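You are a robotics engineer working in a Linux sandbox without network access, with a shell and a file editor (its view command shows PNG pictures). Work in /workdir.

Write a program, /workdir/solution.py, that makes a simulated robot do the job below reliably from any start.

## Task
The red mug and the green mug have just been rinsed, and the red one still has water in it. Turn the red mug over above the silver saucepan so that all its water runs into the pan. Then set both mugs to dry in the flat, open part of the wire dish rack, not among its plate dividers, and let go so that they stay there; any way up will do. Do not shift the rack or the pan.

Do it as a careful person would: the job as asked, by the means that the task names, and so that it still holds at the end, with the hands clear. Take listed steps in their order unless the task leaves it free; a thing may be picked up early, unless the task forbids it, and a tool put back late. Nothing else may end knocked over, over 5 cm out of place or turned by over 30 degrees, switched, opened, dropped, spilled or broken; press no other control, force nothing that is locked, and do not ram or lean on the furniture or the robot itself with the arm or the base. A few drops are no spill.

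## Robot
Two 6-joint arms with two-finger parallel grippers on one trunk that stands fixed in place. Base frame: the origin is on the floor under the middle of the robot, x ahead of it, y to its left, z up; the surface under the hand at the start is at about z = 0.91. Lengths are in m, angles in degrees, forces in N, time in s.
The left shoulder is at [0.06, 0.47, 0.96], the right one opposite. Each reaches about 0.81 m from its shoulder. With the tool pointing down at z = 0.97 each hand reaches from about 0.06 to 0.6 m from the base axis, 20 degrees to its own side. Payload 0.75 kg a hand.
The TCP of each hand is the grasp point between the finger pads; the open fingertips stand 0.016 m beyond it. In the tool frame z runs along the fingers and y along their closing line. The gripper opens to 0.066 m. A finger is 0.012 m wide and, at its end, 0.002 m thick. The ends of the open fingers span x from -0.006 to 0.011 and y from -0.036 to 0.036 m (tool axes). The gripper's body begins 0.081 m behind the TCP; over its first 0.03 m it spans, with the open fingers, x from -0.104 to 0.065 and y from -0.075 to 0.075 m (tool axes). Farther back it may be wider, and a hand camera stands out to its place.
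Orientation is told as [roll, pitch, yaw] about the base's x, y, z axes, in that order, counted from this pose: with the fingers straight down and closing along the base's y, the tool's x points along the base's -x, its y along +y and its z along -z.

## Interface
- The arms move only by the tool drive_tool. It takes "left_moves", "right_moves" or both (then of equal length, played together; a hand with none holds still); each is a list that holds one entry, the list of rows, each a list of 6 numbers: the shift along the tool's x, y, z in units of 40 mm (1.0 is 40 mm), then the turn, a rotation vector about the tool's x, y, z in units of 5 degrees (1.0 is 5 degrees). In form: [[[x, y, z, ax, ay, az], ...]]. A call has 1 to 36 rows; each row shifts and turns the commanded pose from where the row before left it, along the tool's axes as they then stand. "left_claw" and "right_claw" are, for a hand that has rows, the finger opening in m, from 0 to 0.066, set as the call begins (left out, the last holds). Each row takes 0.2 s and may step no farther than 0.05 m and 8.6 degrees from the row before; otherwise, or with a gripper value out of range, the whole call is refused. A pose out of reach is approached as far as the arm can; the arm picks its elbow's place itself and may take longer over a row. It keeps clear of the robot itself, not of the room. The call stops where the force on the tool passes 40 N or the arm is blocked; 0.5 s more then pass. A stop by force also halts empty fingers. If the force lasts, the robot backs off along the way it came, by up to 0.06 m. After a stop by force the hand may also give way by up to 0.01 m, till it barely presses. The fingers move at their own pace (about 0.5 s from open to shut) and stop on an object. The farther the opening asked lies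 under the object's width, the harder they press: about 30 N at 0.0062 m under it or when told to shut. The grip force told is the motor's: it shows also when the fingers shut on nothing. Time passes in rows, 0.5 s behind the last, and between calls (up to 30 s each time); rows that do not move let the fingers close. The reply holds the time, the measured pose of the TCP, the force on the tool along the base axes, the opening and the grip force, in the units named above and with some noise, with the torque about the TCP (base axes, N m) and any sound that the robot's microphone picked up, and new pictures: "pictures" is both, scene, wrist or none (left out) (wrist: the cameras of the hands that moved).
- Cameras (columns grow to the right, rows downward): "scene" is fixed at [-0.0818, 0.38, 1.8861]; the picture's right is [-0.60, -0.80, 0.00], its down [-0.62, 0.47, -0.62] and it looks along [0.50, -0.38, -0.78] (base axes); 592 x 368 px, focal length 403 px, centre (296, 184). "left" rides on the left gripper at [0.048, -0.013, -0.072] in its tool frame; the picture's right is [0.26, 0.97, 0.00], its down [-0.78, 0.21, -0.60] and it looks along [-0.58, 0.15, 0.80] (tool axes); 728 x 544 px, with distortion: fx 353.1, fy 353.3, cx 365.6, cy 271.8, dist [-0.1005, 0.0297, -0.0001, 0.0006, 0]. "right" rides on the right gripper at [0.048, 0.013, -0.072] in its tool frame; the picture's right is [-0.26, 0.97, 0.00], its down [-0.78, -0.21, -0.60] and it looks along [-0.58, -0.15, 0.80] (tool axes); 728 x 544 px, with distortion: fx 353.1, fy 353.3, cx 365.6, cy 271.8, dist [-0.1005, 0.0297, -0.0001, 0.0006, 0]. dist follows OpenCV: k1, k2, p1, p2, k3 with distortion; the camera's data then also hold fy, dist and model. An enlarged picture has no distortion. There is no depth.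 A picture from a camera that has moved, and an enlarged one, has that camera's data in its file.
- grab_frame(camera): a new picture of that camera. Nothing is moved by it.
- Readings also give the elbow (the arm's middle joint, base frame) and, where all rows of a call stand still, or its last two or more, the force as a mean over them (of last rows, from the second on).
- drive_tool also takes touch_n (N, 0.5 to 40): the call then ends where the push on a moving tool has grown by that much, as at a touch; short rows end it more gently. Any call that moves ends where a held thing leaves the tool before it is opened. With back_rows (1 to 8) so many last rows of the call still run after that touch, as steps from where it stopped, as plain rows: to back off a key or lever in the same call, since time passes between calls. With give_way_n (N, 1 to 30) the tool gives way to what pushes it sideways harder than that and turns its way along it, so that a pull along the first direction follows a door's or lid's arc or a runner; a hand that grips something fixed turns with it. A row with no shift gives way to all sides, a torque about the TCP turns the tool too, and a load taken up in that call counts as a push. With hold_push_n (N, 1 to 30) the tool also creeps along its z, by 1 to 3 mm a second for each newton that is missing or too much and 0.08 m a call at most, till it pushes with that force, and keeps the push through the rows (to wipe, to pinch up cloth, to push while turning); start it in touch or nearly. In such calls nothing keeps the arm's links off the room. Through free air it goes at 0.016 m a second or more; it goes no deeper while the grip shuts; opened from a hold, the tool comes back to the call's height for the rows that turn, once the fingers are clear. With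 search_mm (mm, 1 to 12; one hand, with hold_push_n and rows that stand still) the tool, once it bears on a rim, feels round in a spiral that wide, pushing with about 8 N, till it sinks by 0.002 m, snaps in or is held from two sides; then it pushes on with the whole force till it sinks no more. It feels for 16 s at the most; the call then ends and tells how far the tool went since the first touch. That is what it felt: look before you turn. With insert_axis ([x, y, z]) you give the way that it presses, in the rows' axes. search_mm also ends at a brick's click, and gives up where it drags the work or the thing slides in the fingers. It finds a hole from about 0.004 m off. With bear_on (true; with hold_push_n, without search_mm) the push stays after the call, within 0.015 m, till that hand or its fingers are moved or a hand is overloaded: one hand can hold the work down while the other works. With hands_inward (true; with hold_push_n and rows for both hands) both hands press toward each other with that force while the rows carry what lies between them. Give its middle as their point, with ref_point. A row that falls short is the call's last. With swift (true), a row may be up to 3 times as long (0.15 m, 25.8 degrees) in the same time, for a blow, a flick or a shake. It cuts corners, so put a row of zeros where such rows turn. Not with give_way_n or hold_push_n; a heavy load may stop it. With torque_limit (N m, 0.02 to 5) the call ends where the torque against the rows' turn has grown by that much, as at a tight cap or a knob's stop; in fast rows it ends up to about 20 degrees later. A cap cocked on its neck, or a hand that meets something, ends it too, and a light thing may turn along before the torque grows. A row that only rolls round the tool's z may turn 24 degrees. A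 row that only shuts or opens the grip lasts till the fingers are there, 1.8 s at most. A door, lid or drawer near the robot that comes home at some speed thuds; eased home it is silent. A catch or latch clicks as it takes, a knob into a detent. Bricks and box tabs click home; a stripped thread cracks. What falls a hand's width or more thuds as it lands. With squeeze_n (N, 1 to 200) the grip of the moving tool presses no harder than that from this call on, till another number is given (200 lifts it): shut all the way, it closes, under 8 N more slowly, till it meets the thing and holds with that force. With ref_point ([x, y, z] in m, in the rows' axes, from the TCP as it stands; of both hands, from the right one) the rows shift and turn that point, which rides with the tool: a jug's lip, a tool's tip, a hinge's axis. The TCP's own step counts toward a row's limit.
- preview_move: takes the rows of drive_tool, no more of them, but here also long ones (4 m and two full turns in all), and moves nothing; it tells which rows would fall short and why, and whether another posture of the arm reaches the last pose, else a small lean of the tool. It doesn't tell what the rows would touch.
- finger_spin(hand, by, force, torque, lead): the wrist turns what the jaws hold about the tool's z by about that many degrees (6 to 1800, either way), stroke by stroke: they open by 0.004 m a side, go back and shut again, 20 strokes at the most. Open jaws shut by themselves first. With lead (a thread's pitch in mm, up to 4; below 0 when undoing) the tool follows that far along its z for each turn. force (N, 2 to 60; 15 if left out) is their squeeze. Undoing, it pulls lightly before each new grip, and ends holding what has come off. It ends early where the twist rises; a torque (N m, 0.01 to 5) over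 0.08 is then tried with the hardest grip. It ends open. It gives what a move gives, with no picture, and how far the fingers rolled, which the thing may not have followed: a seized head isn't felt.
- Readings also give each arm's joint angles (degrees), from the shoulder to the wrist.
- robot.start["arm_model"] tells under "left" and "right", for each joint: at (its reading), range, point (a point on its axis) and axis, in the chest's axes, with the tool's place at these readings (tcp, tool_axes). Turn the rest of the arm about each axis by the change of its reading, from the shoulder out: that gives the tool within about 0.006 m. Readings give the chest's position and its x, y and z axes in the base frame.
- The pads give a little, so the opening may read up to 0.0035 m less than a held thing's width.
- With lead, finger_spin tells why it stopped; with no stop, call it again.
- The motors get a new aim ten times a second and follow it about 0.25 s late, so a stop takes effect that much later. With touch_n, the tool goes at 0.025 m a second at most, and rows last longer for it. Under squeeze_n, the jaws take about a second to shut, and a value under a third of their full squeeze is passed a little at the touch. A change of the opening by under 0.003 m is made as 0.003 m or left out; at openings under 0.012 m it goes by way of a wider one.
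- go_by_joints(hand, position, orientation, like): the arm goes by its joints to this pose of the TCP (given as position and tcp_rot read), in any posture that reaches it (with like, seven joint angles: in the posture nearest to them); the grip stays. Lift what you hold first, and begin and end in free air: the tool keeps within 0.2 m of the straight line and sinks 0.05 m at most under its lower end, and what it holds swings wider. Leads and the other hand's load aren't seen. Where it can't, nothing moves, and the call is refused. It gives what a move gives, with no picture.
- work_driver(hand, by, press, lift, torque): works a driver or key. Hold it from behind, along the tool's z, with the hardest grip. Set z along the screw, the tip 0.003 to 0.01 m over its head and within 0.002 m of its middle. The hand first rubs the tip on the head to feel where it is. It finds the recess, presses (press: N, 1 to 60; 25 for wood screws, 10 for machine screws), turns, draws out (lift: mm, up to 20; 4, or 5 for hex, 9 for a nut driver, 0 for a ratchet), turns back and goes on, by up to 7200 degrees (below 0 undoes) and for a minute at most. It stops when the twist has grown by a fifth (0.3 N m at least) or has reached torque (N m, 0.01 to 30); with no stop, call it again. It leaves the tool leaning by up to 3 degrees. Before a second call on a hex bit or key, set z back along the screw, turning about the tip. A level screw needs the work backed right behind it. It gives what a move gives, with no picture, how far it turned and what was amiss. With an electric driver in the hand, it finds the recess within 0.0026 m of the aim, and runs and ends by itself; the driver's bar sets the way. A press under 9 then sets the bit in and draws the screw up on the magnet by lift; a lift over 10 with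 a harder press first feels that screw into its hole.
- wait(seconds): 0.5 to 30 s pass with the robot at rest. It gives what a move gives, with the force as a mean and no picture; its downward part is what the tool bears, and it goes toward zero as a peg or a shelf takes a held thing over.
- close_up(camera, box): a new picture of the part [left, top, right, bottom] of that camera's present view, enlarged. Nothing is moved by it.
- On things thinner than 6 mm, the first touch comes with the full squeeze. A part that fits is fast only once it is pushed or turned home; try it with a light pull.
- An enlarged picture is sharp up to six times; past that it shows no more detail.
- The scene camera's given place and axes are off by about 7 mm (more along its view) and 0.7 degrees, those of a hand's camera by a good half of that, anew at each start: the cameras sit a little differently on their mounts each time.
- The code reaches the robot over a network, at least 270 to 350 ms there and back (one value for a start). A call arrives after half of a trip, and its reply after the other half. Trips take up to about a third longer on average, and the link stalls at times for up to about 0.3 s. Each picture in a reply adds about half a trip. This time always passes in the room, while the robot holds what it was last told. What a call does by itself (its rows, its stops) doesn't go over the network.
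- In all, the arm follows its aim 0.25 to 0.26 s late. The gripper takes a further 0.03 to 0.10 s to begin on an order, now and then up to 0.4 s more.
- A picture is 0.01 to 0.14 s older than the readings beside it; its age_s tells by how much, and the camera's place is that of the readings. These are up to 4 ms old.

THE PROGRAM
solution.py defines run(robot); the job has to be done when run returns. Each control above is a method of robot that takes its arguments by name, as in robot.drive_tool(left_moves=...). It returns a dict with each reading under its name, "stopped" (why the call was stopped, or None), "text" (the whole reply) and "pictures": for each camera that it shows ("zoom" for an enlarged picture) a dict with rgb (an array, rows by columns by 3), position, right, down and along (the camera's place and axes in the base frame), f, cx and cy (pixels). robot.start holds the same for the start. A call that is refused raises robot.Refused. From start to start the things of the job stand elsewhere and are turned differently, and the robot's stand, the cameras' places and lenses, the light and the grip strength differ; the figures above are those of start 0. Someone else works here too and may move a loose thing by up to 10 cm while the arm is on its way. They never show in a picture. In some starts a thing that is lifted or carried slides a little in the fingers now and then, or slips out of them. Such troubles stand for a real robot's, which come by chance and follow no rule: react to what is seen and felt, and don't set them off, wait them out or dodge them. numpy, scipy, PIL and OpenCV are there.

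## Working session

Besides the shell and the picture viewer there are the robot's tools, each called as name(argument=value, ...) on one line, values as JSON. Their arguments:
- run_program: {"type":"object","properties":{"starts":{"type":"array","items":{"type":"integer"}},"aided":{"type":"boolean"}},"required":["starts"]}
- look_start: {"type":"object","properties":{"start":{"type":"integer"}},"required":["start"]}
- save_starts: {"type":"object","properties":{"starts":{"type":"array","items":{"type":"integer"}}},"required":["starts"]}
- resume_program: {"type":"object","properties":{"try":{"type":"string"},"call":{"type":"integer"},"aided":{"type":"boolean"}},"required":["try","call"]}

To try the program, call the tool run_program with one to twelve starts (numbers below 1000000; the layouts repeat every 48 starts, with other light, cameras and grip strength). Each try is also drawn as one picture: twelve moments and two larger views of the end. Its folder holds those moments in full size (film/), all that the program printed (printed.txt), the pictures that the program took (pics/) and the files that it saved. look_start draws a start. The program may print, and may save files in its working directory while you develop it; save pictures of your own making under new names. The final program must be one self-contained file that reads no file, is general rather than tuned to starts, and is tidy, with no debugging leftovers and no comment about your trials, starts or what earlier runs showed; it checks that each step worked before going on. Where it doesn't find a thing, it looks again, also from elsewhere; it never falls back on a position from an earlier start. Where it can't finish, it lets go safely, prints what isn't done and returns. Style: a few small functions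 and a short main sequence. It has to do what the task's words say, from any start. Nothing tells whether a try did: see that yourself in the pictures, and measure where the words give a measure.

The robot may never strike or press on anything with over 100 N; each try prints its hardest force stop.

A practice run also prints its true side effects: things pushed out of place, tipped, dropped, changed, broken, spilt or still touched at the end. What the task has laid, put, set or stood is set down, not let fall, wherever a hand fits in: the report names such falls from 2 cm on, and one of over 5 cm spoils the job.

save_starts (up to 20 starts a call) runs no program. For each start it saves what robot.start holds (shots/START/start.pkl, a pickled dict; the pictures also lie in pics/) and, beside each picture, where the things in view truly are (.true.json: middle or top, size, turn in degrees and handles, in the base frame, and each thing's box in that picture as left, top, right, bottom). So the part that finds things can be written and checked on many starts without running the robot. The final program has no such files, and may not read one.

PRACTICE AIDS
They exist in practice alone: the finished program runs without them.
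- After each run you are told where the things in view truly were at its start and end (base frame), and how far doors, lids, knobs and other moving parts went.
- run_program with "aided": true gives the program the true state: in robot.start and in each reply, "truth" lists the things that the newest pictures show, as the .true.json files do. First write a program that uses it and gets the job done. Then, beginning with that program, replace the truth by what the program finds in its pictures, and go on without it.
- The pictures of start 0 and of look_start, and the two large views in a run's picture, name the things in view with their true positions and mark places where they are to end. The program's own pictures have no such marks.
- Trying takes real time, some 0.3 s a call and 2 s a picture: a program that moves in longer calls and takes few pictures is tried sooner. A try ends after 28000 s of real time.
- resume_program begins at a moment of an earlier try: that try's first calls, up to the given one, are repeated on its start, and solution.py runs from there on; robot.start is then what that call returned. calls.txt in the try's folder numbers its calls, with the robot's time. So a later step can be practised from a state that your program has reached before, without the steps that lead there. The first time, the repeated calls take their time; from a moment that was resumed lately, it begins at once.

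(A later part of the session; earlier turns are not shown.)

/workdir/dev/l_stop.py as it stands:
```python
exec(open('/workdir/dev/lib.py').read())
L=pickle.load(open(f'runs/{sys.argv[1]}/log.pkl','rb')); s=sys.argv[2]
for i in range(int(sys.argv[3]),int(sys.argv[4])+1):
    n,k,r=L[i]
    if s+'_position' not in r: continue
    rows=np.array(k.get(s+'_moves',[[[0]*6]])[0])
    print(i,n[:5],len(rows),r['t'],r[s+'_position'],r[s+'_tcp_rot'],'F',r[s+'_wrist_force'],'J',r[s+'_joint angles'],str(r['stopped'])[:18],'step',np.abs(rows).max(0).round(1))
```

```bash
cd /workdir; grep -E "locate dish|align" runs/039_start1238/out.txt | cut -c1-170 | head -24; python3 dev/l_stop.py 039_start1246 right 40 68 | cut -c1-175; python3 dev/l_stop.py 039_start1246 right 114 134 | cut -c1-175
```

```text
[4 11] locate dish rack 0.07 (0.765 0.148 0.910 h-89 t0) T(0.770 0.150 0.910 h-90 t0) m=(456, 521) rack=0.55
[13 37] align left [ -0. -10.  -1.] m=(762, 917) rack=0.58
[18 63] align right [  2. -17.  -2.] m=(783, 881) rack=0.61
[43 133] locate dish rack 0.11 (0.764 0.148 0.910 h-89 t0) T(0.770 0.150 0.910 h-90 t0) m=(460, 525) rack=0.55
[59 182] locate dish rack 0.11 (0.764 0.148 0.910 h-89 t0) T(0.770 0.150 0.910 h-90 t0) m=(457, 525) rack=0.55
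[64 193] locate dish rack 0.11 (0.764 0.148 0.910 h-89 t0) T(0.770 0.150 0.910 h-90 t0) m=(459, 524) rack=0.54
[96 277] locate dish rack 0.11 (0.764 0.148 0.910 h-89 t0) T(0.770 0.150 0.910 h-90 t0) m=(429, 525) rack=0.49
[134 367] locate dish rack 0.11 None T(0.770 0.150 0.910 h-90 t0) m=(417, 742) rack=0.4
[153 406] locate dish rack 0.11 None T(0.770 0.150 0.910 h-90 t0) m=(378, 525) rack=0.38
[155 406] locate dish rack 0.07 None  m=(502, 1054) rack=0.15
[156 406] locate dish rack 0.07 None  m=(512, 1048) rack=0.16
[157 406] locate dish rack 0.07 None  m=(509, 1078) rack=0.12
[158 406] locate dish rack 0.07 None  m=(576, 1146) rack=0.16
[161 440] locate dish rack 0.2 None T(0.770 0.150 0.910 h-90 t0) m=(665, 946) rack=0.43
[163 450] locate dish rack 0.2 None  m=(469, 972) rack=0.12
[165 458] locate dish rack 0.2 None T(0.770 0.150 0.910 h-90 t0) m=(558, 1037) rack=0.26
[167 468] locate dish rack 0.2 None T(0.770 0.150 0.910 h-90 t0) m=(507, 1007) rack=0.14
[171 491] locate dish rack 0.2 None T(0.770 0.150 0.910 h-90 t0) m=(445, 1000) rack=0.11
[173 500] locate dish rack 0.2 None T(0.770 0.150 0.910 h-90 t0) m=(480, 921) rack=0.14
[175 509] locate dish rack 0.2 None T(0.770 0.150 0.910 h-90 t0) m=(518, 1064) rack=0.11
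[179 521] locate dish rack 0.11 None T(0.770 0.150 0.910 h-90 t0) m=(376, 524) rack=0.38
[181 521] locate dish rack 0.07 None T(0.770 0.150 0.910 h-90 t0) m=(522, 1061) rack=0.15
[182 521] locate dish rack 0.07 None T(0.770 0.150 0.910 h-90 t0) m=(519, 1057) rack=0.16
[183 521] locate dish rack 0.07 None T(0.770 0.150 0.910 h-90 t0) m=(522, 1107) rack=0.12
41 drive 18 132.9 [0.6004, -0.3781, 1.1538] [0.8, -26.3, -12.6] F [-29.8, -6.4, -22.9] J [13.4, 30.5, 0.0, 30.7, -10.4, 94.5, 22.7] None step [0.1 0.5 0.1 0.5 0.2 0.6]
42 drive 2 134.3 [0.6032, -0.3806, 1.1558] [0.5, -26.6, -13.0] F [-29.0, -7.0, -23.5] J [13.3, 31.9, 0.0, 27.9, -11.1, 95.7, 22.6] None step [0.1 0.1 0.  0.1 0.1 0.1]
47 drive 15 143.8 [0.6201, -0.3802, 1.1415] [-7.2, -28.2, 0.7] F [-29.6, -7.0, -22.5] J [13.7, 32.8, 0.0, 30.2, -13.1, 91.0, 11.5] stopped in row 8 ( step [0.2 0.1 0.1 0.1 0.3
48 drive 10 145.8 [0.6351, -0.3767, 1.1426] [-13.1, -31.9, 8.3] F [-31.1, -7.9, -22.3] J [14.8, 32.3, 0.0, 32.7, -16.5, 84.7, 7.2] stopped in row 6 ( step [0.2 0.1 0.1 0.1 0.4
49 drive 7 148.7 [0.6629, -0.365, 1.1769] [-26.4, -38.8, 24.6] F [-2.8, -1.9, -2.8] J [16.7, 35.5, 0.0, 25.3, -21.8, 78.7, -2.1] None step [0.2 0.  0.1 0.1 0.3 0.3]
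50 drive 15 151.2 [0.7036, -0.3428, 1.1537] [-42.1, -35.9, 42.5] F [11.4, 3.1, 2.6] J [18.9, 44.0, 0.0, 18.2, -27.6, 72.0, -12.0] stopped in row 8 ( step [0.1 0.1 0.1 0.2 0.3 
51 drive 10 152.2 [0.7046, -0.3422, 1.133] [-40.1, -33.7, 40.9] F [23.0, 8.5, 6.1] J [18.9, 45.0, 0.0, 19.2, -27.2, 72.9, -11.7] stopped in row 1 ( step [0.1 0.  0.1 0.2 0.3 0
52 drive 10 154.1 [0.7037, -0.3404, 1.1368] [-42.4, -31.9, 43.8] F [2.6, 2.2, 2.9] J [19.3, 45.2, 0.0, 18.4, -28.1, 73.2, -14.6] stopped in row 4 ( step [0.1 0.1 0.  0.2 0.3 0
53 drive 9 156.7 [0.7348, -0.3197, 1.1486] [-58.5, -29.7, 60.3] F [14.9, 6.4, 1.2] J [20.7, 47.5, 0.0, 18.9, -34.7, 60.2, -20.5] stopped in row 9 ( step [0.2 0.1 0.  0.2 0.3 0
54 drive 3 158.1 [0.7333, -0.3216, 1.1463] [-57.8, -28.6, 59.9] F [7.3, 2.8, -0.3] J [20.7, 47.7, 0.0, 18.2, -34.3, 61.4, -21.7] stopped in row 2 ( step [0.1 0.2 0.1 0.3 0.3 0
55 drive 3 159.8 [0.7431, -0.317, 1.1535] [-62.9, -29.4, 63.8] F [-2.3, -1.7, -10.5] J [20.8, 47.7, 0.0, 19.8, -37.1, 56.0, -20.3] None step [0.2 0.2 0.1 0.3 0.3 0. ]
56 drive 15 161.4 [0.7541, -0.3161, 1.1296] [-65.4, -24.6, 66.0] F [-10.7, -7.1, -7.4] J [20.9, 48.7, 0.0, 23.4, -41.1, 52.2, -20.8] stopped in row 4 ( step [0.1 0.1 0.  0.3 0
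57 drive 13 163.1 [0.7578, -0.3091, 1.1229] [-69.2, -22.3, 68.3] F [24.8, 8.8, 11.7] J [21.7, 47.8, 0.0, 28.5, -47.3, 47.8, -17.3] stopped in row 4 ( step [0.1 0.1 0.1 0.3 0.2
58 drive 11 165.8 [0.7542, -0.2859, 1.1106] [-78.7, -10.0, 76.3] F [-10.9, -7.3, -5.1] J [24.0, 43.7, 0.0, 43.7, -68.2, 38.1, -8.9] stopped in row 9 ( step [0.1 0.1 0.1 0.3 0.
59 drive 5 167.5 [0.7553, -0.2835, 1.1065] [-80.8, -7.0, 77.5] F [-13.8, -7.8, -4.4] J [24.2, 43.7, 0.0, 45.8, -73.9, 36.7, -6.3] stopped in row 4 ( step [0.1 0.4 0.1 0.4 0.2 
60 drive 4 169.2 [0.7558, -0.2827, 1.1048] [-81.9, -5.5, 77.9] F [-23.3, -12.7, -7.2] J [24.3, 43.8, 0.0, 46.8, -77.0, 36.3, -4.7] stopped in row 4 ( step [0.  0.5 0.2 0.4 0.1
61 drive 4 170.8 [0.7559, -0.2795, 1.1047] [-83.1, -4.5, 78.6] F [-16.0, -8.0, -4.3] J [24.5, 43.8, 0.0, 47.4, -79.8, 35.7, -3.1] stopped in row 4 ( step [0.  0.5 0.2 0.4 0.1 
62 drive 11 174.0 [0.7013, -0.3412, 1.1553] [-40.6, -37.0, 41.6] F [3.3, 1.3, -11.1] J [18.7, 42.5, 0.0, 20.5, -26.5, 71.0, -10.9] None step [0.2 0.6 0.2 0.6 0.5 0.9]
63 drive 9 176.7 [0.5885, -0.3854, 1.1717] [1.4, -24.0, -9.2] F [-22.0, -4.4, -18.0] J [11.7, 32.8, 0.0, 21.7, -7.1, 102.3, 17.6] None step [0.3 0.1 0.2 0.4 0.8 0.9]
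64 drive 22 183.3 [0.5472, -0.1718, 1.1478] [6.4, -28.8, 6.0] F [-26.1, -18.1, -22.4] J [34.0, 32.3, 0.0, 29.8, -7.2, 89.3, 24.5] stopped in row 15  step [0.2 0.5 0.3 0.2 0.1 
65 drive 9 185.3 [0.5345, -0.142, 1.1443] [7.7, -29.4, 8.2] F [-1.1, -0.3, -0.7] J [37.0, 32.3, 0.0, 31.0, -6.7, 87.2, 25.3] stopped in row 4 ( step [0.2 0.4 0.3 0.4 0.3 0.3]
66 drive 7 186.9 [0.531, -0.1325, 1.1276] [6.7, -28.3, 9.5] F [-18.9, -14.0, -16.0] J [38.1, 32.2, 0.0, 34.2, -7.1, 85.4, 25.6] stopped in row 3 ( step [0.2 0.4 0.4 0.3 0.4 0.
67 drive 6 188.7 [0.5169, -0.1136, 1.123] [6.7, -29.4, 12.1] F [-14.7, -12.4, -12.5] J [40.5, 29.9, 0.0, 39.5, -7.6, 81.5, 25.8] stopped in row 3 ( step [0.2 0.5 0.4 0.4 0.4 0
68 drive 4 190.3 [0.4685, -0.0651, 1.1503] [9.2, -35.7, 16.5] F [23.7, 25.2, 13.8] J [48.0, 24.1, 0.0, 46.2, -9.8, 74.3, 28.1] None step [0.1 0.5 0.5 0.4 0.5 0.3]
114 drive 24 299.3 [0.6, -0.3843, 1.1572] [1.5, -30.1, -12.4] F [-28.9, -6.5, -22.8] J [13.0, 24.4, 0.0, 41.7, -11.1, 85.8, 23.1] None step [0.2 0.4 0.1 0.2 0.1 0.2]
115 drive 2 300.6 [0.6042, -0.3846, 1.158] [0.4, -30.6, -12.6] F [-29.7, -8.4, -23.2] J [13.4, 26.1, 0.0, 38.9, -12.5, 87.0, 23.4] None step [0.1 0.  0.  0.2 0.1 0. ]
120 drive 15 312.5 [0.6609, -0.3666, 1.1722] [-30.4, -44.0, 26.5] F [-20.2, -6.9, -13.0] J [17.4, 26.0, 0.0, 45.9, -26.9, 63.6, 5.5] None step [0.1 0.1 0.1 0.1 0.3 0.4]
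121 drive 15 316.4 [0.7332, -0.3211, 1.1767] [-68.7, -33.1, 65.6] F [8.3, 3.6, 6.6] J [21.3, 38.8, 0.0, 35.6, -46.2, 47.1, -8.2] None step [0.1 0.1 0.1 0.2 0.3 0.4]
122 drive 15 320.3 [0.7428, -0.2793, 1.1484] [-88.5, -3.9, 78.8] F [6.1, 2.2, -3.2] J [25.2, 40.0, 0.0, 49.6, -86.9, 36.4, 1.2] None step [0.1 0.1 0.  0.2 0.1 0.4]
123 drive 15 324.3 [0.7177, -0.2468, 1.1753] [-107.0, 24.2, 73.6] F [20.8, 10.0, 0.8] J [28.5, 38.8, 0.0, 57.8, -120.8, 43.5, 2.5] None step [0.  0.1 0.1 0.2 0.1 0.4]
124 drive 15 328.1 [0.6923, -0.228, 1.2552] [-139.1, 41.1, 43.8] F [-27.1, -14.5, -6.7] J [29.7, 40.8, 0.0, 50.5, -138.7, 51.1, -16.6] None step [0.1 0.1 0.  0.2 0.2 0.4]
125 wait 1 331.1 [0.6922, -0.2279, 1.2558] [-139.2, 40.9, 43.7] F [-21.1, -11.6, -5.1] J [29.7, 40.9, 0.0, 50.3, -138.7, 51.2, -16.6] None step [0 0 0 0 0 0]
127 drive 10 335.2 [0.7362, -0.2654, 1.1406] [-93.0, 7.6, 79.7] F [-2.1, 0.0, -11.0] J [26.5, 39.5, 0.0, 54.9, -100.9, 37.1, 3.7] None step [0.3 0.3 0.1 0.5 0.5 1. ]
128 drive 11 338.3 [0.7228, -0.3327, 1.1786] [-59.6, -38.8, 58.6] F [0.6, 0.3, -8.7] J [19.7, 36.9, 0.0, 34.9, -37.3, 51.3, -8.2] None step [0.2 0.2 0.1 0.5 0.4 1. ]
129 drive 11 339.8 [0.7127, -0.3397, 1.1751] [-53.8, -40.9, 52.4] F [-30.6, -11.4, -18.1] J [19.3, 35.2, 0.0, 36.6, -35.1, 54.2, -5.4] stopped in row 3 ( step [0.3 0.1 0.3 0.4
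130 drive 10 341.3 [0.7016, -0.3428, 1.1583] [-45.5, -41.3, 44.4] F [-7.5, -3.1, -2.3] J [19.0, 33.8, 0.0, 39.3, -32.0, 57.4, -2.5] stopped in row 4 ( step [0.3 0.2 0.4 0.3 0.
131 drive 8 342.7 [0.6849, -0.3482, 1.1402] [-35.4, -40.3, 34.1] F [-28.1, -11.0, -16.7] J [18.5, 32.3, 0.0, 41.8, -28.1, 62.2, 0.9] stopped in row 3 ( step [0.2 0.3 0.5 0.3 0
132 drive 7 345.0 [0.599, -0.3799, 1.1861] [0.5, -33.3, -8.6] F [-28.2, -6.8, -23.7] J [13.7, 25.0, 0.0, 35.9, -11.6, 87.7, 19.3] None step [0.2 0.2 0.4 0.3 0.8 0.9]
133 drive 24 350.2 [0.5668, -0.2075, 1.1432] [-1.1, -32.4, 13.7] F [-5.2, -3.4, -7.0] J [30.9, 27.3, 0.0, 40.6, -10.3, 81.3, 16.3] stopped in row 12  step [0.2 0.5 0.5 0.3 0.6
134 drive 13 353.7 [0.4242, -0.0138, 1.1525] [-5.7, -38.4, 46.4] F [20.6, 28.7, 15.1] J [55.2, 25.1, 0.0, 45.0, -11.6, 72.8, 10.4] None step [0.1 0.6 0.4 0.5 0.3 0.5]
```

```bash
cd /workdir; for r in runs/03[1789]_*; do echo -n "${r:5} "; grep -E "locate dish" $r/out.txt | head -9 | sed -E 's/.*locate dish rack ([0-9.]+) (None)?.*rack=([0-9.]+).*/\2\3/' | xargs; done | awk '{print}' | cut -c1-100
```

```text
031_start1200 0.81 0.81 0.81 0.79 0.68 0.71
031_start1201 0.77 0.76 0.77 0.72 0.64 0.61
031_start1202 0.84 0.84 0.84 0.84 0.63 0.66 0.73
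031_start1203 0.8 0.8 0.76 0.66 0.69
031_start1204 0.7 0.7 0.72 0.54 0.53 0.63
031_start1205 0.79 0.79 0.78 0.72 0.66 0.65
031_start1206 0.76 0.76 0.67 0.72 0.59 0.64
031_start1207 0.82 0.82 0.82 0.65 0.64 0.73
031_start1208 0.8 0.8 0.79 0.65
031_start1209 0.76 0.76 0.76 0.76 0.62 0.62 0.63
031_start1210 0.68 0.68 0.68 0.68 0.67 0.63 0.63 0.6 0.55
031_start1211 0.8 0.8 0.8 0.79 0.66 0.64 0.72
037_start1208 0.8 0.8 0.79 0.65 0.58 0.71
037_start1213 0.81 0.63 0.53 0.76 0.55 0.71
037_start1214 0.67 0.67 0.64 0.62 0.58 0.58 0.59
037_start1215 None0.24 0.58 None0.23 None0.42 None0.23 None0.18 0.5
037_start1216 0.74 0.64 0.62 0.74 0.72 0.61 0.61
037_start1217 0.79 0.79 0.8 0.73 0.62 0.68 0.68
037_start1218 0.74 0.74 0.74 0.53 0.5 0.65
037_start1219 0.75 0.75 0.74 0.55 0.51 0.65
037_start1220 0.65 0.61 0.56 0.61 0.56 0.56
037_start1221 0.81 0.81 0.81 0.61 0.66 0.7
037_start1222 0.79 0.79 0.79 0.69 0.65 0.71
037_start1223 0.72 0.68 0.6 0.69 0.61 0.61
038_start1224 0.69 0.68 0.68 0.68 0.67 0.62 0.62
038_start1225 0.78 0.78 0.78 0.63 0.61 0.69
038_start1226 0.77 0.77 0.77 0.66 0.64 0.69
038_start1227 0.75 0.76 0.73 0.57 0.54 0.52 0.64
038_start1228 0.82 0.81 0.81 0.63 0.63 0.7
038_start1229 0.81 0.82 0.81 0.63 0.63 0.71
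038_start1230 0.82 0.82 0.82 0.67 0.68 0.72
038_start1231 0.66 0.6 0.66 0.66 0.66 0.64 0.56 0.54
038_start1232 0.79 0.79 0.79 0.61 0.64 0.66
038_start1233 0.79 0.79 0.8 0.66 0.68 0.68
038_start1234 0.78 0.78 0.75 0.52 0.68
038_start1235 0.67 0.66 0.66 0.49 0.61 0.61 0.49 0.53
039_start1236 0.77 0.69 0.75 0.74 0.68 0.67
039_start1237 0.81 0.81 0.78 0.69 0.69
039_start1238 0.55 0.55 0.55 0.54 0.49 None0.4 None0.38 None0.15 None0.16
039_start1239 0.8 0.8 0.8 0.59 0.63 0.69
039_start1240 0.83 0.84 0.77 0.57 0.72
039_start1241 0.67 0.67 0.67 0.67 0.59 0.56
039_start1242 0.74 0.63 0.71 0.72 0.61 0.64
039_start1243 0.71 0.71 0.72 0.54 0.54 0.5 0.64
039_start1244 0.75 0.75 0.75 0.58 0.55 0.63
039_start1245 0.69 0.68 0.68 0.68 0.67 0.6 0.57
039_start1246 0.78 0.78 0.78 0.78 0.79 0.79 0.63 0.63 0.64
039_start1247 0.74 0.75 0.74 0.69 0.65 0.62
```

```bash
cd /workdir && wc -l src/*.py && cat src/a_geometry.py src/b_vision.py
```

```text
  121 src/a_geometry.py
  328 src/b_vision.py
  168 src/c_arm.py
  201 src/d_plan.py
  121 src/e_kitchen.py
  219 src/f_job.py
 1158 total
"""Empty the red mug into the saucepan, then stand the red and the green mug in the dish rack.

Poses are 4 x 4 matrices in the base frame; lengths are in metres and angles in degrees.
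"""
from collections import namedtuple
from functools import partial

import cv2
import numpy as np
from scipy.ndimage import distance_transform_edt, map_coordinates
from scipy.spatial.transform import Rotation

RED, GREEN, PAN, RACK = "red mug", "green mug", "saucepan", "dish rack"
COUNTER = 0.91
MUG_R, MUG_H, MUG_WALL = 0.039, 0.095, 0.004
PAN_R, PAN_H = 0.09, 0.105
RACK_FLOOR, RACK_FLAT = 0.024, -0.08

inv, norm, random = np.linalg.inv, np.linalg.norm, np.random.default_rng(0)


class Setback(Exception):
    """A step went wrong; a new attempt may put it right."""


# ---------------------------------------------------------------- geometry

def shift(x=0.0, y=0.0, z=0.0):
    pose = np.tile(np.eye(4), np.broadcast(x, y, z).shape + (1, 1))
    pose[..., 0, 3], pose[..., 1, 3], pose[..., 2, 3] = x, y, z
    return pose


def turn(axis, angle):
    i, j = {"x": (1, 2), "y": (2, 0), "z": (0, 1)}[axis]
    angle = np.radians(angle)
    pose = np.tile(np.eye(4), np.shape(angle) + (1, 1))
    pose[..., i, i] = pose[..., j, j] = np.cos(angle)
    pose[..., j, i], pose[..., i, j] = np.sin(angle), -np.sin(angle)
    return pose


def twist(step):
    """The pose for a shift and a rotation vector in radians."""
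    pose = shift(*step.T[:3])
    pose[..., :3, :3] = Rotation.from_rotvec(step[..., 3:]).as_matrix()
    return pose


def untwist(pose):
    return np.r_[pose[:3, 3], Rotation.from_matrix(pose[:3, :3]).as_rotvec()]


def apply(pose, points):
    return np.asarray(points) @ np.swapaxes(pose[..., :3, :3], -1, -2) + pose[..., None, :3, 3]


def heading(pose):
    return np.degrees(np.arctan2(pose[..., 1, 0], pose[..., 0, 0]))


def tilt(pose):
    return np.degrees(np.arccos(np.clip(pose[..., 2, 2], -1, 1)))


def fallen(pose):
    return tilt(pose) > 25


def middle_height(lean):
    """How high the middle of a mug is when it rests with this tilt."""
    return MUG_R * np.sin(np.radians(lean)) + MUG_H / 2 * np.abs(np.cos(np.radians(lean)))


def upright(x, y, yaw=0.0, z=COUNTER):
    return shift(x, y, z) @ turn("z", yaw)


def turned_like(pose, model):
    """The pose, turned about its z till its x points as the model's does."""
    return pose @ turn("z", heading(inv(pose) @ model))


def apart(a, b):
    """The distance between two places, seen from above."""
    return norm((a - b)[..., :2, 3], axis=-1)


def wrap(angle):
    return (angle + 180) % 360 - 180


def ring(radius, z, angles):
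    angles = np.radians(angles)
    return np.stack(np.broadcast_arrays(radius * np.cos(angles), radius * np.sin(angles), z), -1)


def segment(a, b, spacing):
    return np.linspace(a, b, int(np.linalg.norm(np.subtract(b, a)) / spacing) + 2)


def breed(cost, bounds, count):
    """Search the box `bounds` for the row of least cost by breeding the best trials."""
    low, high = np.array(bounds, float).T
    trials = random.uniform(low, high, (4 * count, len(low)))
    for spread in np.geomspace(0.2, 0.01, 12):
        best = trials[np.argsort(cost(trials))[:60]]
        trials = np.tile(best, (count // 60, 1))
        trials[60:] = np.clip(trials[60:] + spread * (high - low) * random.normal(size=trials[60:].shape), low, high)
    return best[0]


def peaks(poses, scores, count, spacing):
    """The best rated poses, each at least `spacing` from the others."""
    best = []
    for _ in range(count):
        best.append(poses[scores.argmax()])
        scores = np.where(apart(poses, best[-1]) < spacing, -1, scores)
    return best


# ---------------------------------------------------------------- pictures

def white_balance(picture):
    """Gains for red, green and blue that give every camera the same, slightly warm, colour cast."""
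    mean = picture["rgb"].mean((0, 1))
    return np.array([1.12, 1, 0.82]) * mean[1] / mean


class View:
    """A picture together with the camera that took it."""

    def __init__(self, picture, gains=1.0, offset=0.0):
        self.rgb = (picture["rgb"] * gains).astype(np.float32)
        self.eye = np.add(picture["position"], offset)
        self.axes = np.array([picture["right"], picture["down"], picture["along"]])
        self.pose = np.vstack([np.c_[self.axes.T, self.eye], [0, 0, 0, 1]])
        self.focal = np.array([picture["f"], picture.get("fy", picture["f"])])
        self.middle = np.array([picture["cx"], picture["cy"]]) - 0.5
        self.dist = picture.get("dist", np.zeros(5))

    def project(self, points):
        ray = (points - self.eye) @ self.axes.T
        flat = ray[..., :2] / np.maximum(ray[..., 2:], 1e-3)
        r2 = np.minimum((flat ** 2).sum(-1, keepdims=True), 4)
        return self.middle + self.focal * flat * (1 + self.dist[0] * r2 + self.dist[1] * r2 ** 2)

    def shows(self, points):
        pixels = self.project(points)
        return ((pixels >= 0) & (pixels < self.rgb.shape[1::-1])).all(-1)

    def sample(self, image, points):
        return lookup(image, self.project(points))

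    def scale(self, pose):
        """Pixels per metre at that place."""
        return self.focal[0] / norm(pose[:3, 3] - self.eye)


def lookup(image, pixels, outside="constant"):
    return map_coordinates(image, [pixels[..., 1], pixels[..., 0]], order=1, mode=outside)


def blur(image, sigma):
    return cv2.GaussianBlur(image, (0, 0), sigma)


def floor_grid(near, span, step):
    """Points around the pose `near` and at its height, rows along y and columns along x."""
    offsets = np.arange(-span, span + step / 2, step)
    return near[:3, 3] + np.stack(np.broadcast_arrays(offsets, offsets[:, None], 0.0), -1)


def fit_outline(view, respond, outline, pose, slack, reaches):
    """Move `pose` till its outline lies on the picture's features.

    outline(eye) gives points, their tangents and a point on the inner side of each, in the thing's
    frame; respond(pixels) rates the pixels of short lines across the outline; slack is how far the
    pose is expected to be off (x, y, z, then degrees about them). Returns the pose, and how much of
    the outline was matched and how much lies in the picture, as summed pixels per metre at its points.
    """
    prior, weight = pose, 1 / np.r_[slack[:3], np.radians(slack[3:])] ** 2
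    for reach in reaches:
        points, tangents, inner = outline(apply(inv(pose), view.eye)[0])
        seen = view.shows(apply(pose, points))
        points, tangents, inner = points[seen], tangents[seen], inner[seen]
        if len(points) < 10:
            return prior, 0, len(points)
        pixels = view.project(apply(pose, points))
        along = (view.project(apply(pose, points + 1e-4 * tangents)) - pixels) / 1e-4
        across = along[:, ::-1] * [1, -1] / (norm(along, axis=1, keepdims=True) + 1e-9)
        across *= np.where(((view.project(apply(pose, inner)) - pixels) * across).sum(1) < 0, -1, 1)[:, None]
        steps = np.arange(-reach, reach + 0.1, 0.25)
        response = respond(pixels[:, None] + steps[:, None] * across[:, None], across[:, None])
        best = (response * (1 - 0.3 * (steps / reach) ** 2)).argmax(1)
        offset, strength = steps[best], np.clip(response[np.arange(len(best)), best], 0, 1)
        strength = strength * (np.abs(offset) < reach) * (strength > 0.3)
        slopes = np.stack([((view.project(apply(pose @ twist(1e-5 * axis), points)) - pixels) * across).sum(1) / 1e-5
                           for axis in np.eye(6)], 1)
        step, drift = np.zeros(6), untwist(inv(prior) @ pose)
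        for width in np.geomspace(reach, max(reach / 4, 0.7), 5):
            trust = 0.1 * strength / (1 + ((offset - slopes @ step) / width) ** 2) ** 2
            step = np.linalg.solve(slopes.T * trust @ slopes + np.diag(weight), slopes.T @ (trust * offset) - weight * drift)
        pose = pose @ twist(step)
    matched = (strength > 0) & (np.abs(offset - slopes @ step) < max(1.5, reach / 2))
    return pose, norm(along[matched], axis=1).sum(), norm(along, axis=1).sum()


def onto_plane(view, pose, height, level):
    """Slide a pose along the line of sight till it rests on `level`; `height` is its best seen height."""
    ray = apply(pose, [0, 0, height])[0] - view.eye
    lean = 0 if not fallen(pose) else 90 if abs(tilt(pose) - 90) < 12 else tilt(pose)
    level += middle_height(lean) + (height - MUG_H / 2) * np.cos(np.radians(lean))
    x, y, z = view.eye + ray * (level - view.eye[2]) / ray[2]
    return turned_like(upright(x, y, heading(pose @ turn("y", -90)), z) @ turn("y", lean) @ shift(z=-height), pose)


# ---------------------------------------------------------------- mugs

HANDLE = np.array([[0.040, 0, 0.079], [0.050, 0, 0.081], [0.060, 0, 0.079], [0.068, 0, 0.072], [0.072, 0, 0.063],
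                   [0.072, 0, 0.053], [0.068, 0, 0.043], [0.060, 0, 0.034], [0.050, 0, 0.028], [0.040, 0, 0.025]])
LIP, RIM, SOLE, FOOT = (0.0372, 0.0948), (0.0387, 0.094), (0.034, 0.0), (0.038, 0.004)  # radius and height


def glaze(view, name):
    """How much each pixel looks like the mug's outside, from 0 to 1."""
    r, g, b = np.moveaxis(blur(view.rgb, 0.7), 2, 0)
    if name == RED:
        return np.clip(((r - np.maximum(g, b)) / (r + g + 25) - 0.10) / 0.22, 0, 1)
    return np.clip(((g - np.maximum(r, b)) / (r + g + 25) + 0.01) / 0.11, 0, 1)


def mug_outline(eye):
    facing = np.degrees(np.arctan2(eye[1], eye[0]))
    half = np.degrees(np.arccos(min(1, MUG_R / np.hypot(*eye[:2]))))
    near, far = facing + np.arange(8 - half, half - 8, 5), facing + np.arange(half + 5, 355 - half, 5)
    arcs = []
    for pale, edge, inward in ((LIP, RIM, -0.005), (SOLE, FOOT, 0.005)):
        facing_us = (pale[1] - eye[2]) * inward > 0
        arcs += [(*pale, np.arange(0, 360, 4), 0.002, 0), (*edge, far, -0.002, 0)] if facing_us else [(*edge, near, 0, inward)]
    curves = [[ring(radius, z, angles), ring(1, 0, angles + 90), ring(radius + out, z + up, angles)]
              for radius, z, angles, out, up in arcs]
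    heights = np.linspace(0.01, MUG_H - 0.005, 28)
    for angle in (facing - half, facing + half) if half > 20 else ():
        curves.append([ring(MUG_R, heights, angle), ring(0, 1 + 0 * heights, angle), ring(MUG_R - 0.005, heights, angle)])
    return [np.vstack(part) for part in zip(*curves)]


def fit_mug(view, name, starts, slack):
    """The best fit of the mug's outline from these starts, and the share of that outline that is found."""
    image, scale = glaze(view, name), view.scale(starts[0] @ shift(z=MUG_H))
    reaches = [max(2.5, scale * metres) for metres in (0.008, 0.006, 0.004, 0.003, 0.002, 0.0015, 0.001, 0.001)]

    def respond(pixels, across):
        return (lookup(image, pixels + across, "nearest") - lookup(image, pixels - across, "nearest")) / 0.6

    fits = [fit_outline(view, respond, mug_outline, start, slack, reaches) for start in starts]
    pose, matched, total = max(fits, key=lambda fit: fit[1])
    return pose, matched / max(total, 100 * scale)


def search_mug(view, near, span, name):
    """Poses around `near`, and how much each shows a coloured wall under a pale opening."""
    image, light = glaze(view, name), view.rgb.min(2)
    grid = floor_grid(near, span, 0.005).reshape(-1, 3)
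    toward = view.eye - grid
    poses = shift(*grid.T) @ turn("z", np.degrees(np.arctan2(toward[:, 1], toward[:, 0])))
    wall = np.vstack([ring(MUG_R, z, np.arange(-50, 51, 25)) for z in (0.03, 0.055, 0.075, 0.088)])
    opening = ring(0.024, MUG_H, np.arange(0, 360, 45))
    beside = np.vstack([ring(MUG_R + 0.012, z, [-90, 90]) for z in (0.04, 0.065, 0.09)])
    wall, opening, beside = (apply(poses, part) for part in (wall, opening, beside))
    coloured = view.sample(image, wall).sum(1) / np.maximum(view.shows(wall).sum(1), 12)
    pale = (np.clip(view.sample(light, opening) / 50, 0, 1) * (1 - view.sample(image, opening))).mean(1)
    return poses, coloured * pale * (1 - view.sample(image, beside).mean(1))


def flipped(mug):
    return mug @ shift(z=MUG_H) @ turn("x", 180)


def search_fallen(view, near, span, name):
    """The lying or leaning pose in which the mug's wall covers most of its colour, both ways round."""
    image, wall = glaze(view, name), ring(MUG_R, np.linspace(0.003, 0.092, 12)[:, None], np.arange(0, 360, 15)).reshape(-1, 3)

    def poses(trials):
        x, y, yaw, lean = trials.T
        return upright(x, y, yaw, COUNTER + middle_height(lean)) @ turn("y", lean) @ shift(z=-MUG_H / 2)

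    def cost(trials):
        sight = apply(inv(poses(trials)), [view.eye]) - wall
        facing = np.maximum((sight * wall)[..., :2].sum(-1) / norm(sight, axis=-1), 0)
        return (facing * (0.5 - view.sample(image, apply(poses(trials), wall)))).sum(-1)

    pose = poses(breed(cost, [(at - span, at + span) for at in near[:2, 3]] + [(-180, 180), (30, 90)], 480))
    return [pose, flipped(pose)]


def aim_handle(view, name, pose, known):
    """Turn a mug's pose about its axis so that x points to the handle; in doubt, as in `known`. Returns the match too."""
    image, lit = glaze(view, name), (view.rgb.max(2) > 45).astype(np.float32)
    yaws = np.arange(0, 360, 2.0)
    bar = np.vstack([segment(a, b, 0.004) + [0, side, 0] for a, b in zip(HANDLE, HANDLE[1:]) for side in (-0.004, 0.004)])
    points = apply(turn("z", yaws), bar)
    sight = apply(inv(pose), view.eye)[0] - points
    line = points + np.arange(-0.12, 0.12, 0.005)[:, None, None, None] * sight / norm(sight, axis=-1, keepdims=True)
    free = ((norm(line[..., :2], axis=-1) > MUG_R + 0.002) | (np.abs(line[..., 2] - MUG_H / 2) > MUG_H / 2 + 0.002)).all(0)
    points = apply(pose, points.reshape(-1, 3)).reshape(points.shape)
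    coloured = view.sample(image, points)
    score = ((coloured - 0.4 * np.maximum(coloured, view.sample(lit, points))) * free).mean(1)
    score = np.convolve(np.r_[score[-2:], score, score[:2]], np.ones(5) / 5, "valid")
    poses = pose @ turn("z", yaws)
    score += 0.01 * (poses * known)[:, :3, :3].sum((1, 2))
    return poses[score.argmax()], score.max()


def locate_mug(view, near, span, name):
    """The mug's pose, standing or fallen, with x toward its handle; None if it isn't there."""
    fit = partial(fit_mug, view, name, slack=[0.02, 0.02, 0.02, 3, 3, 0.01])
    beside = shift(*(np.vstack([[0, 0, 0], ring(0.014, 0, range(0, 360, 60)), ring(0.026, 0, range(0, 360, 30))]) @ view.axes).T) @ near
    pose, share = fit([*peaks(*search_mug(view, near, span, name), 4, 0.02), *beside, *search_fallen(view, near, span, name)])
    if share < 0.25:
        return None
    ways, shares = zip((pose, share), *[fit([flipped(pose)])] if fallen(pose) else [])
    poses, matches = zip(*(aim_handle(view, name, way, near) for way in ways))
    return poses[np.add(shares, matches).argmax()]


# ---------------------------------------------------------------- saucepan

PAN_HANDLE = segment([0.10, 0, 0.098], [0.25, 0, 0.128], 0.01)


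def edge_field(view, near):
    """The cosine and sine of twice the gradient's direction; 0 where there is no clear edge."""
    sigma = max(0.6, 0.001 * view.scale(near))
    gy, gx = np.gradient(blur(np.log(view.rgb.mean(2) + 15), sigma) * sigma / 0.02)
    cosine, sine, energy = (blur(part, max(0.6, 0.002 * view.scale(near))) for part in (gx ** 2 - gy ** 2, 2 * gx * gy, gx ** 2 + gy ** 2))
    return cosine / (1 + energy), sine / (1 + energy)


def edge_match(view, field, points, tangents):
    """From 1 where the picture has an edge along the tangent to -1 where it has one across it."""
    pixels = view.project(points)
    along = view.project(points + 1e-3 * tangents) - pixels
    twice = 2 * np.arctan2(along[..., 1], along[..., 0])
    return -lookup(field[0], pixels) * np.cos(twice) - lookup(field[1], pixels) * np.sin(twice)


def search_pan(view, near, span):
    """Poses around `near`, and how much each shows a colourless round rim of the pan's size."""
    field, angles = edge_field(view, near), np.arange(0, 360, 7.5)
    grid = floor_grid(near, span, 0.004).reshape(-1, 1, 3)
    rim = edge_match(view, field, grid + ring(PAN_R - 0.0025, PAN_H, angles), ring(1, 0, angles + 90))
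    chroma = (view.rgb.max(2) - view.rgb.min(2)) / (view.rgb.max(2) + 20)
    tinted = view.sample(chroma, grid + ring(0.06, PAN_H, angles[::4])).mean(1)
    return shift(*grid[:, 0].T), rim.mean(1) - np.maximum(tinted - 0.25, 0)


def locate_pan(view, near, span):
    """The pan's pose, with x toward its handle; None if it isn't there."""
    poses, scores = search_pan(view, near, span)
    poses = poses[scores.argmax()] @ turn("z", np.arange(0, 360, 1.0))
    bar = np.vstack([PAN_HANDLE + [0, y, 0] for y in np.linspace(-0.009, 0.009, 7)])
    match = edge_match(view, edge_field(view, near), apply(poses, bar), poses[:, None, :3, 0])
    return poses[match.mean(1).argmax()] if scores.max() > 0.58 else None


# ---------------------------------------------------------------- dish rack
# Its frame: x along the long side, y from the flat part toward the plate dividers.

def rack_wires():
    wires = []
    for x, y, z in ((0.206, 0.1565, 0.122), (0.204, 0.1555, 0.0735), (0.200, 0.151, 0.022)):
        wires += [([0.025 - x, s * y, z], [x - 0.025, s * y, z]) for s in (-1, 1)]
        wires += [([s * x, 0.025 - y, z], [s * x, y - 0.025, z]) for s in (-1, 1)]
    wires += [([x, -0.135, 0.022], [x, 0.135, 0.022]) for x in (*np.linspace(-0.1735, 0.0945, 10), 0.144, 0.1735)]
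    wires += [([-0.19, y, 0.0195], [0.19, y, 0.0195]) for y in (-0.0875, -0.003, 0.0995)]
    wires += [([x, 0.012, 0.097], [x, 0.088, 0.097]) for x in np.linspace(-0.167, 0.101, 10)]
    return np.array(wires)


def wire_points(spacing):
    runs = [segment(a, b, spacing) for a, b in rack_wires()]
    return np.vstack(runs), np.vstack([np.tile((run[-1] - run[0]) / norm(run[-1] - run[0]), (len(run), 1)) for run in runs])


def wire_field(view, near):
    """Thin lines that are greyer than the warm counter around them, from -1 to 1."""
    sigma = max(0.7, 0.0015 * view.scale(near))
    cool = (view.rgb[..., 2] - view.rgb[..., 0]) / (view.rgb[..., 2] + view.rgb[..., 0] + 20)
    line = blur(cool, sigma) - blur(cool, 2.5 * sigma)
    return np.tanh(line / np.sqrt(blur(line ** 2, 6 * sigma) + 0.003 ** 2))


def search_rack(view, near, span):
    """Poses around `near`, each with the yaw at which the wires match best, and that match."""
    step, margin = 0.003, 88
    image, points = wire_field(view, near), wire_points(step)[0]
    grid = floor_grid(near, span + margin * step, step)
    layers = np.round(points[:, 2] / 0.01)
    plans = {layer: view.sample(image, grid + [0, 0, points[layers == layer, 2].mean()]) for layer in set(layers)}
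    best, best_yaw = -1.0, 0.0
    for yaw in np.arange(0, 360, 1.5):
        cells = np.round(apply(turn("z", yaw), points) / step).astype(int) + margin
        score = 0
        for layer, plan in plans.items():
            stencil = np.zeros((2 * margin + 1,) * 2, np.float32)
            stencil[cells[layers == layer, 1], cells[layers == layer, 0]] = 1 / len(points)
            score = score + cv2.matchTemplate(plan, stencil, cv2.TM_CCORR)
        best, best_yaw = np.maximum(score, best), np.where(score > best, yaw, best_yaw)
    x, y, z = grid[margin:-margin, margin:-margin].reshape(-1, 3).T
    return upright(x, y, best_yaw.ravel(), z), best.ravel()


def fit_rack(view, starts):
    """The best fit from these starts, or from a wire or half a turn beside it. Returns its match and pose."""
    image, (points, tangents) = wire_field(view, starts[0]), wire_points(0.008)
    reaches = [max(2, view.scale(starts[0]) * metres) for metres in (0.008, 0.006, 0.005, 0.004, 0.003, 0.003)]
    best = -1, None
    for _ in range(5):
        before = best[0]
        for start in starts:
            pose = fit_outline(view, lambda pixels, _: lookup(image, pixels), lambda _: (points, tangents, points),
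                               start, [0.025, 0.025, 0.025, 2, 2, 2], reaches)[0]
            wires = apply(pose, points)
            match = view.sample(image, wires).sum() / max(view.shows(wires).sum(), 0.6 * len(points))
            best = (match, pose) if match > best[0] else best
        if best[0] < before + 0.01:
            break
        starts = [*best[1] @ shift([-0.06, -0.03, 0, 0.03, 0.06]), *best[1] @ turn("z", 180) @ shift([0, 0.012])]
    return best


def locate_rack(view, near, span):
    """The rack's pose; None if it isn't there."""
    match, pose = fit_rack(view, peaks(*search_rack(view, near, span), 8, 0.012))
    return pose if match > 0.48 else None


def track_rack(view, rack):
    """Where a hand's camera, which may point several degrees beside its readings, sees the rack; None if nowhere."""
    image, points = blur(wire_field(view, rack), 1.5), wire_points(0.02)[0]

    def poses(steps):
        return shift(*view.eye) @ twist(steps) @ shift(*-view.eye) @ rack

    step = breed(lambda steps: -view.sample(image, apply(poses(steps), points)).mean(1), [(-0.035, 0.035)] * 3 + [(-0.11, 0.11)] * 3, 1800)
    match, pose = fit_rack(view, [poses(step)])
    return pose if match > 0.42 else None
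```

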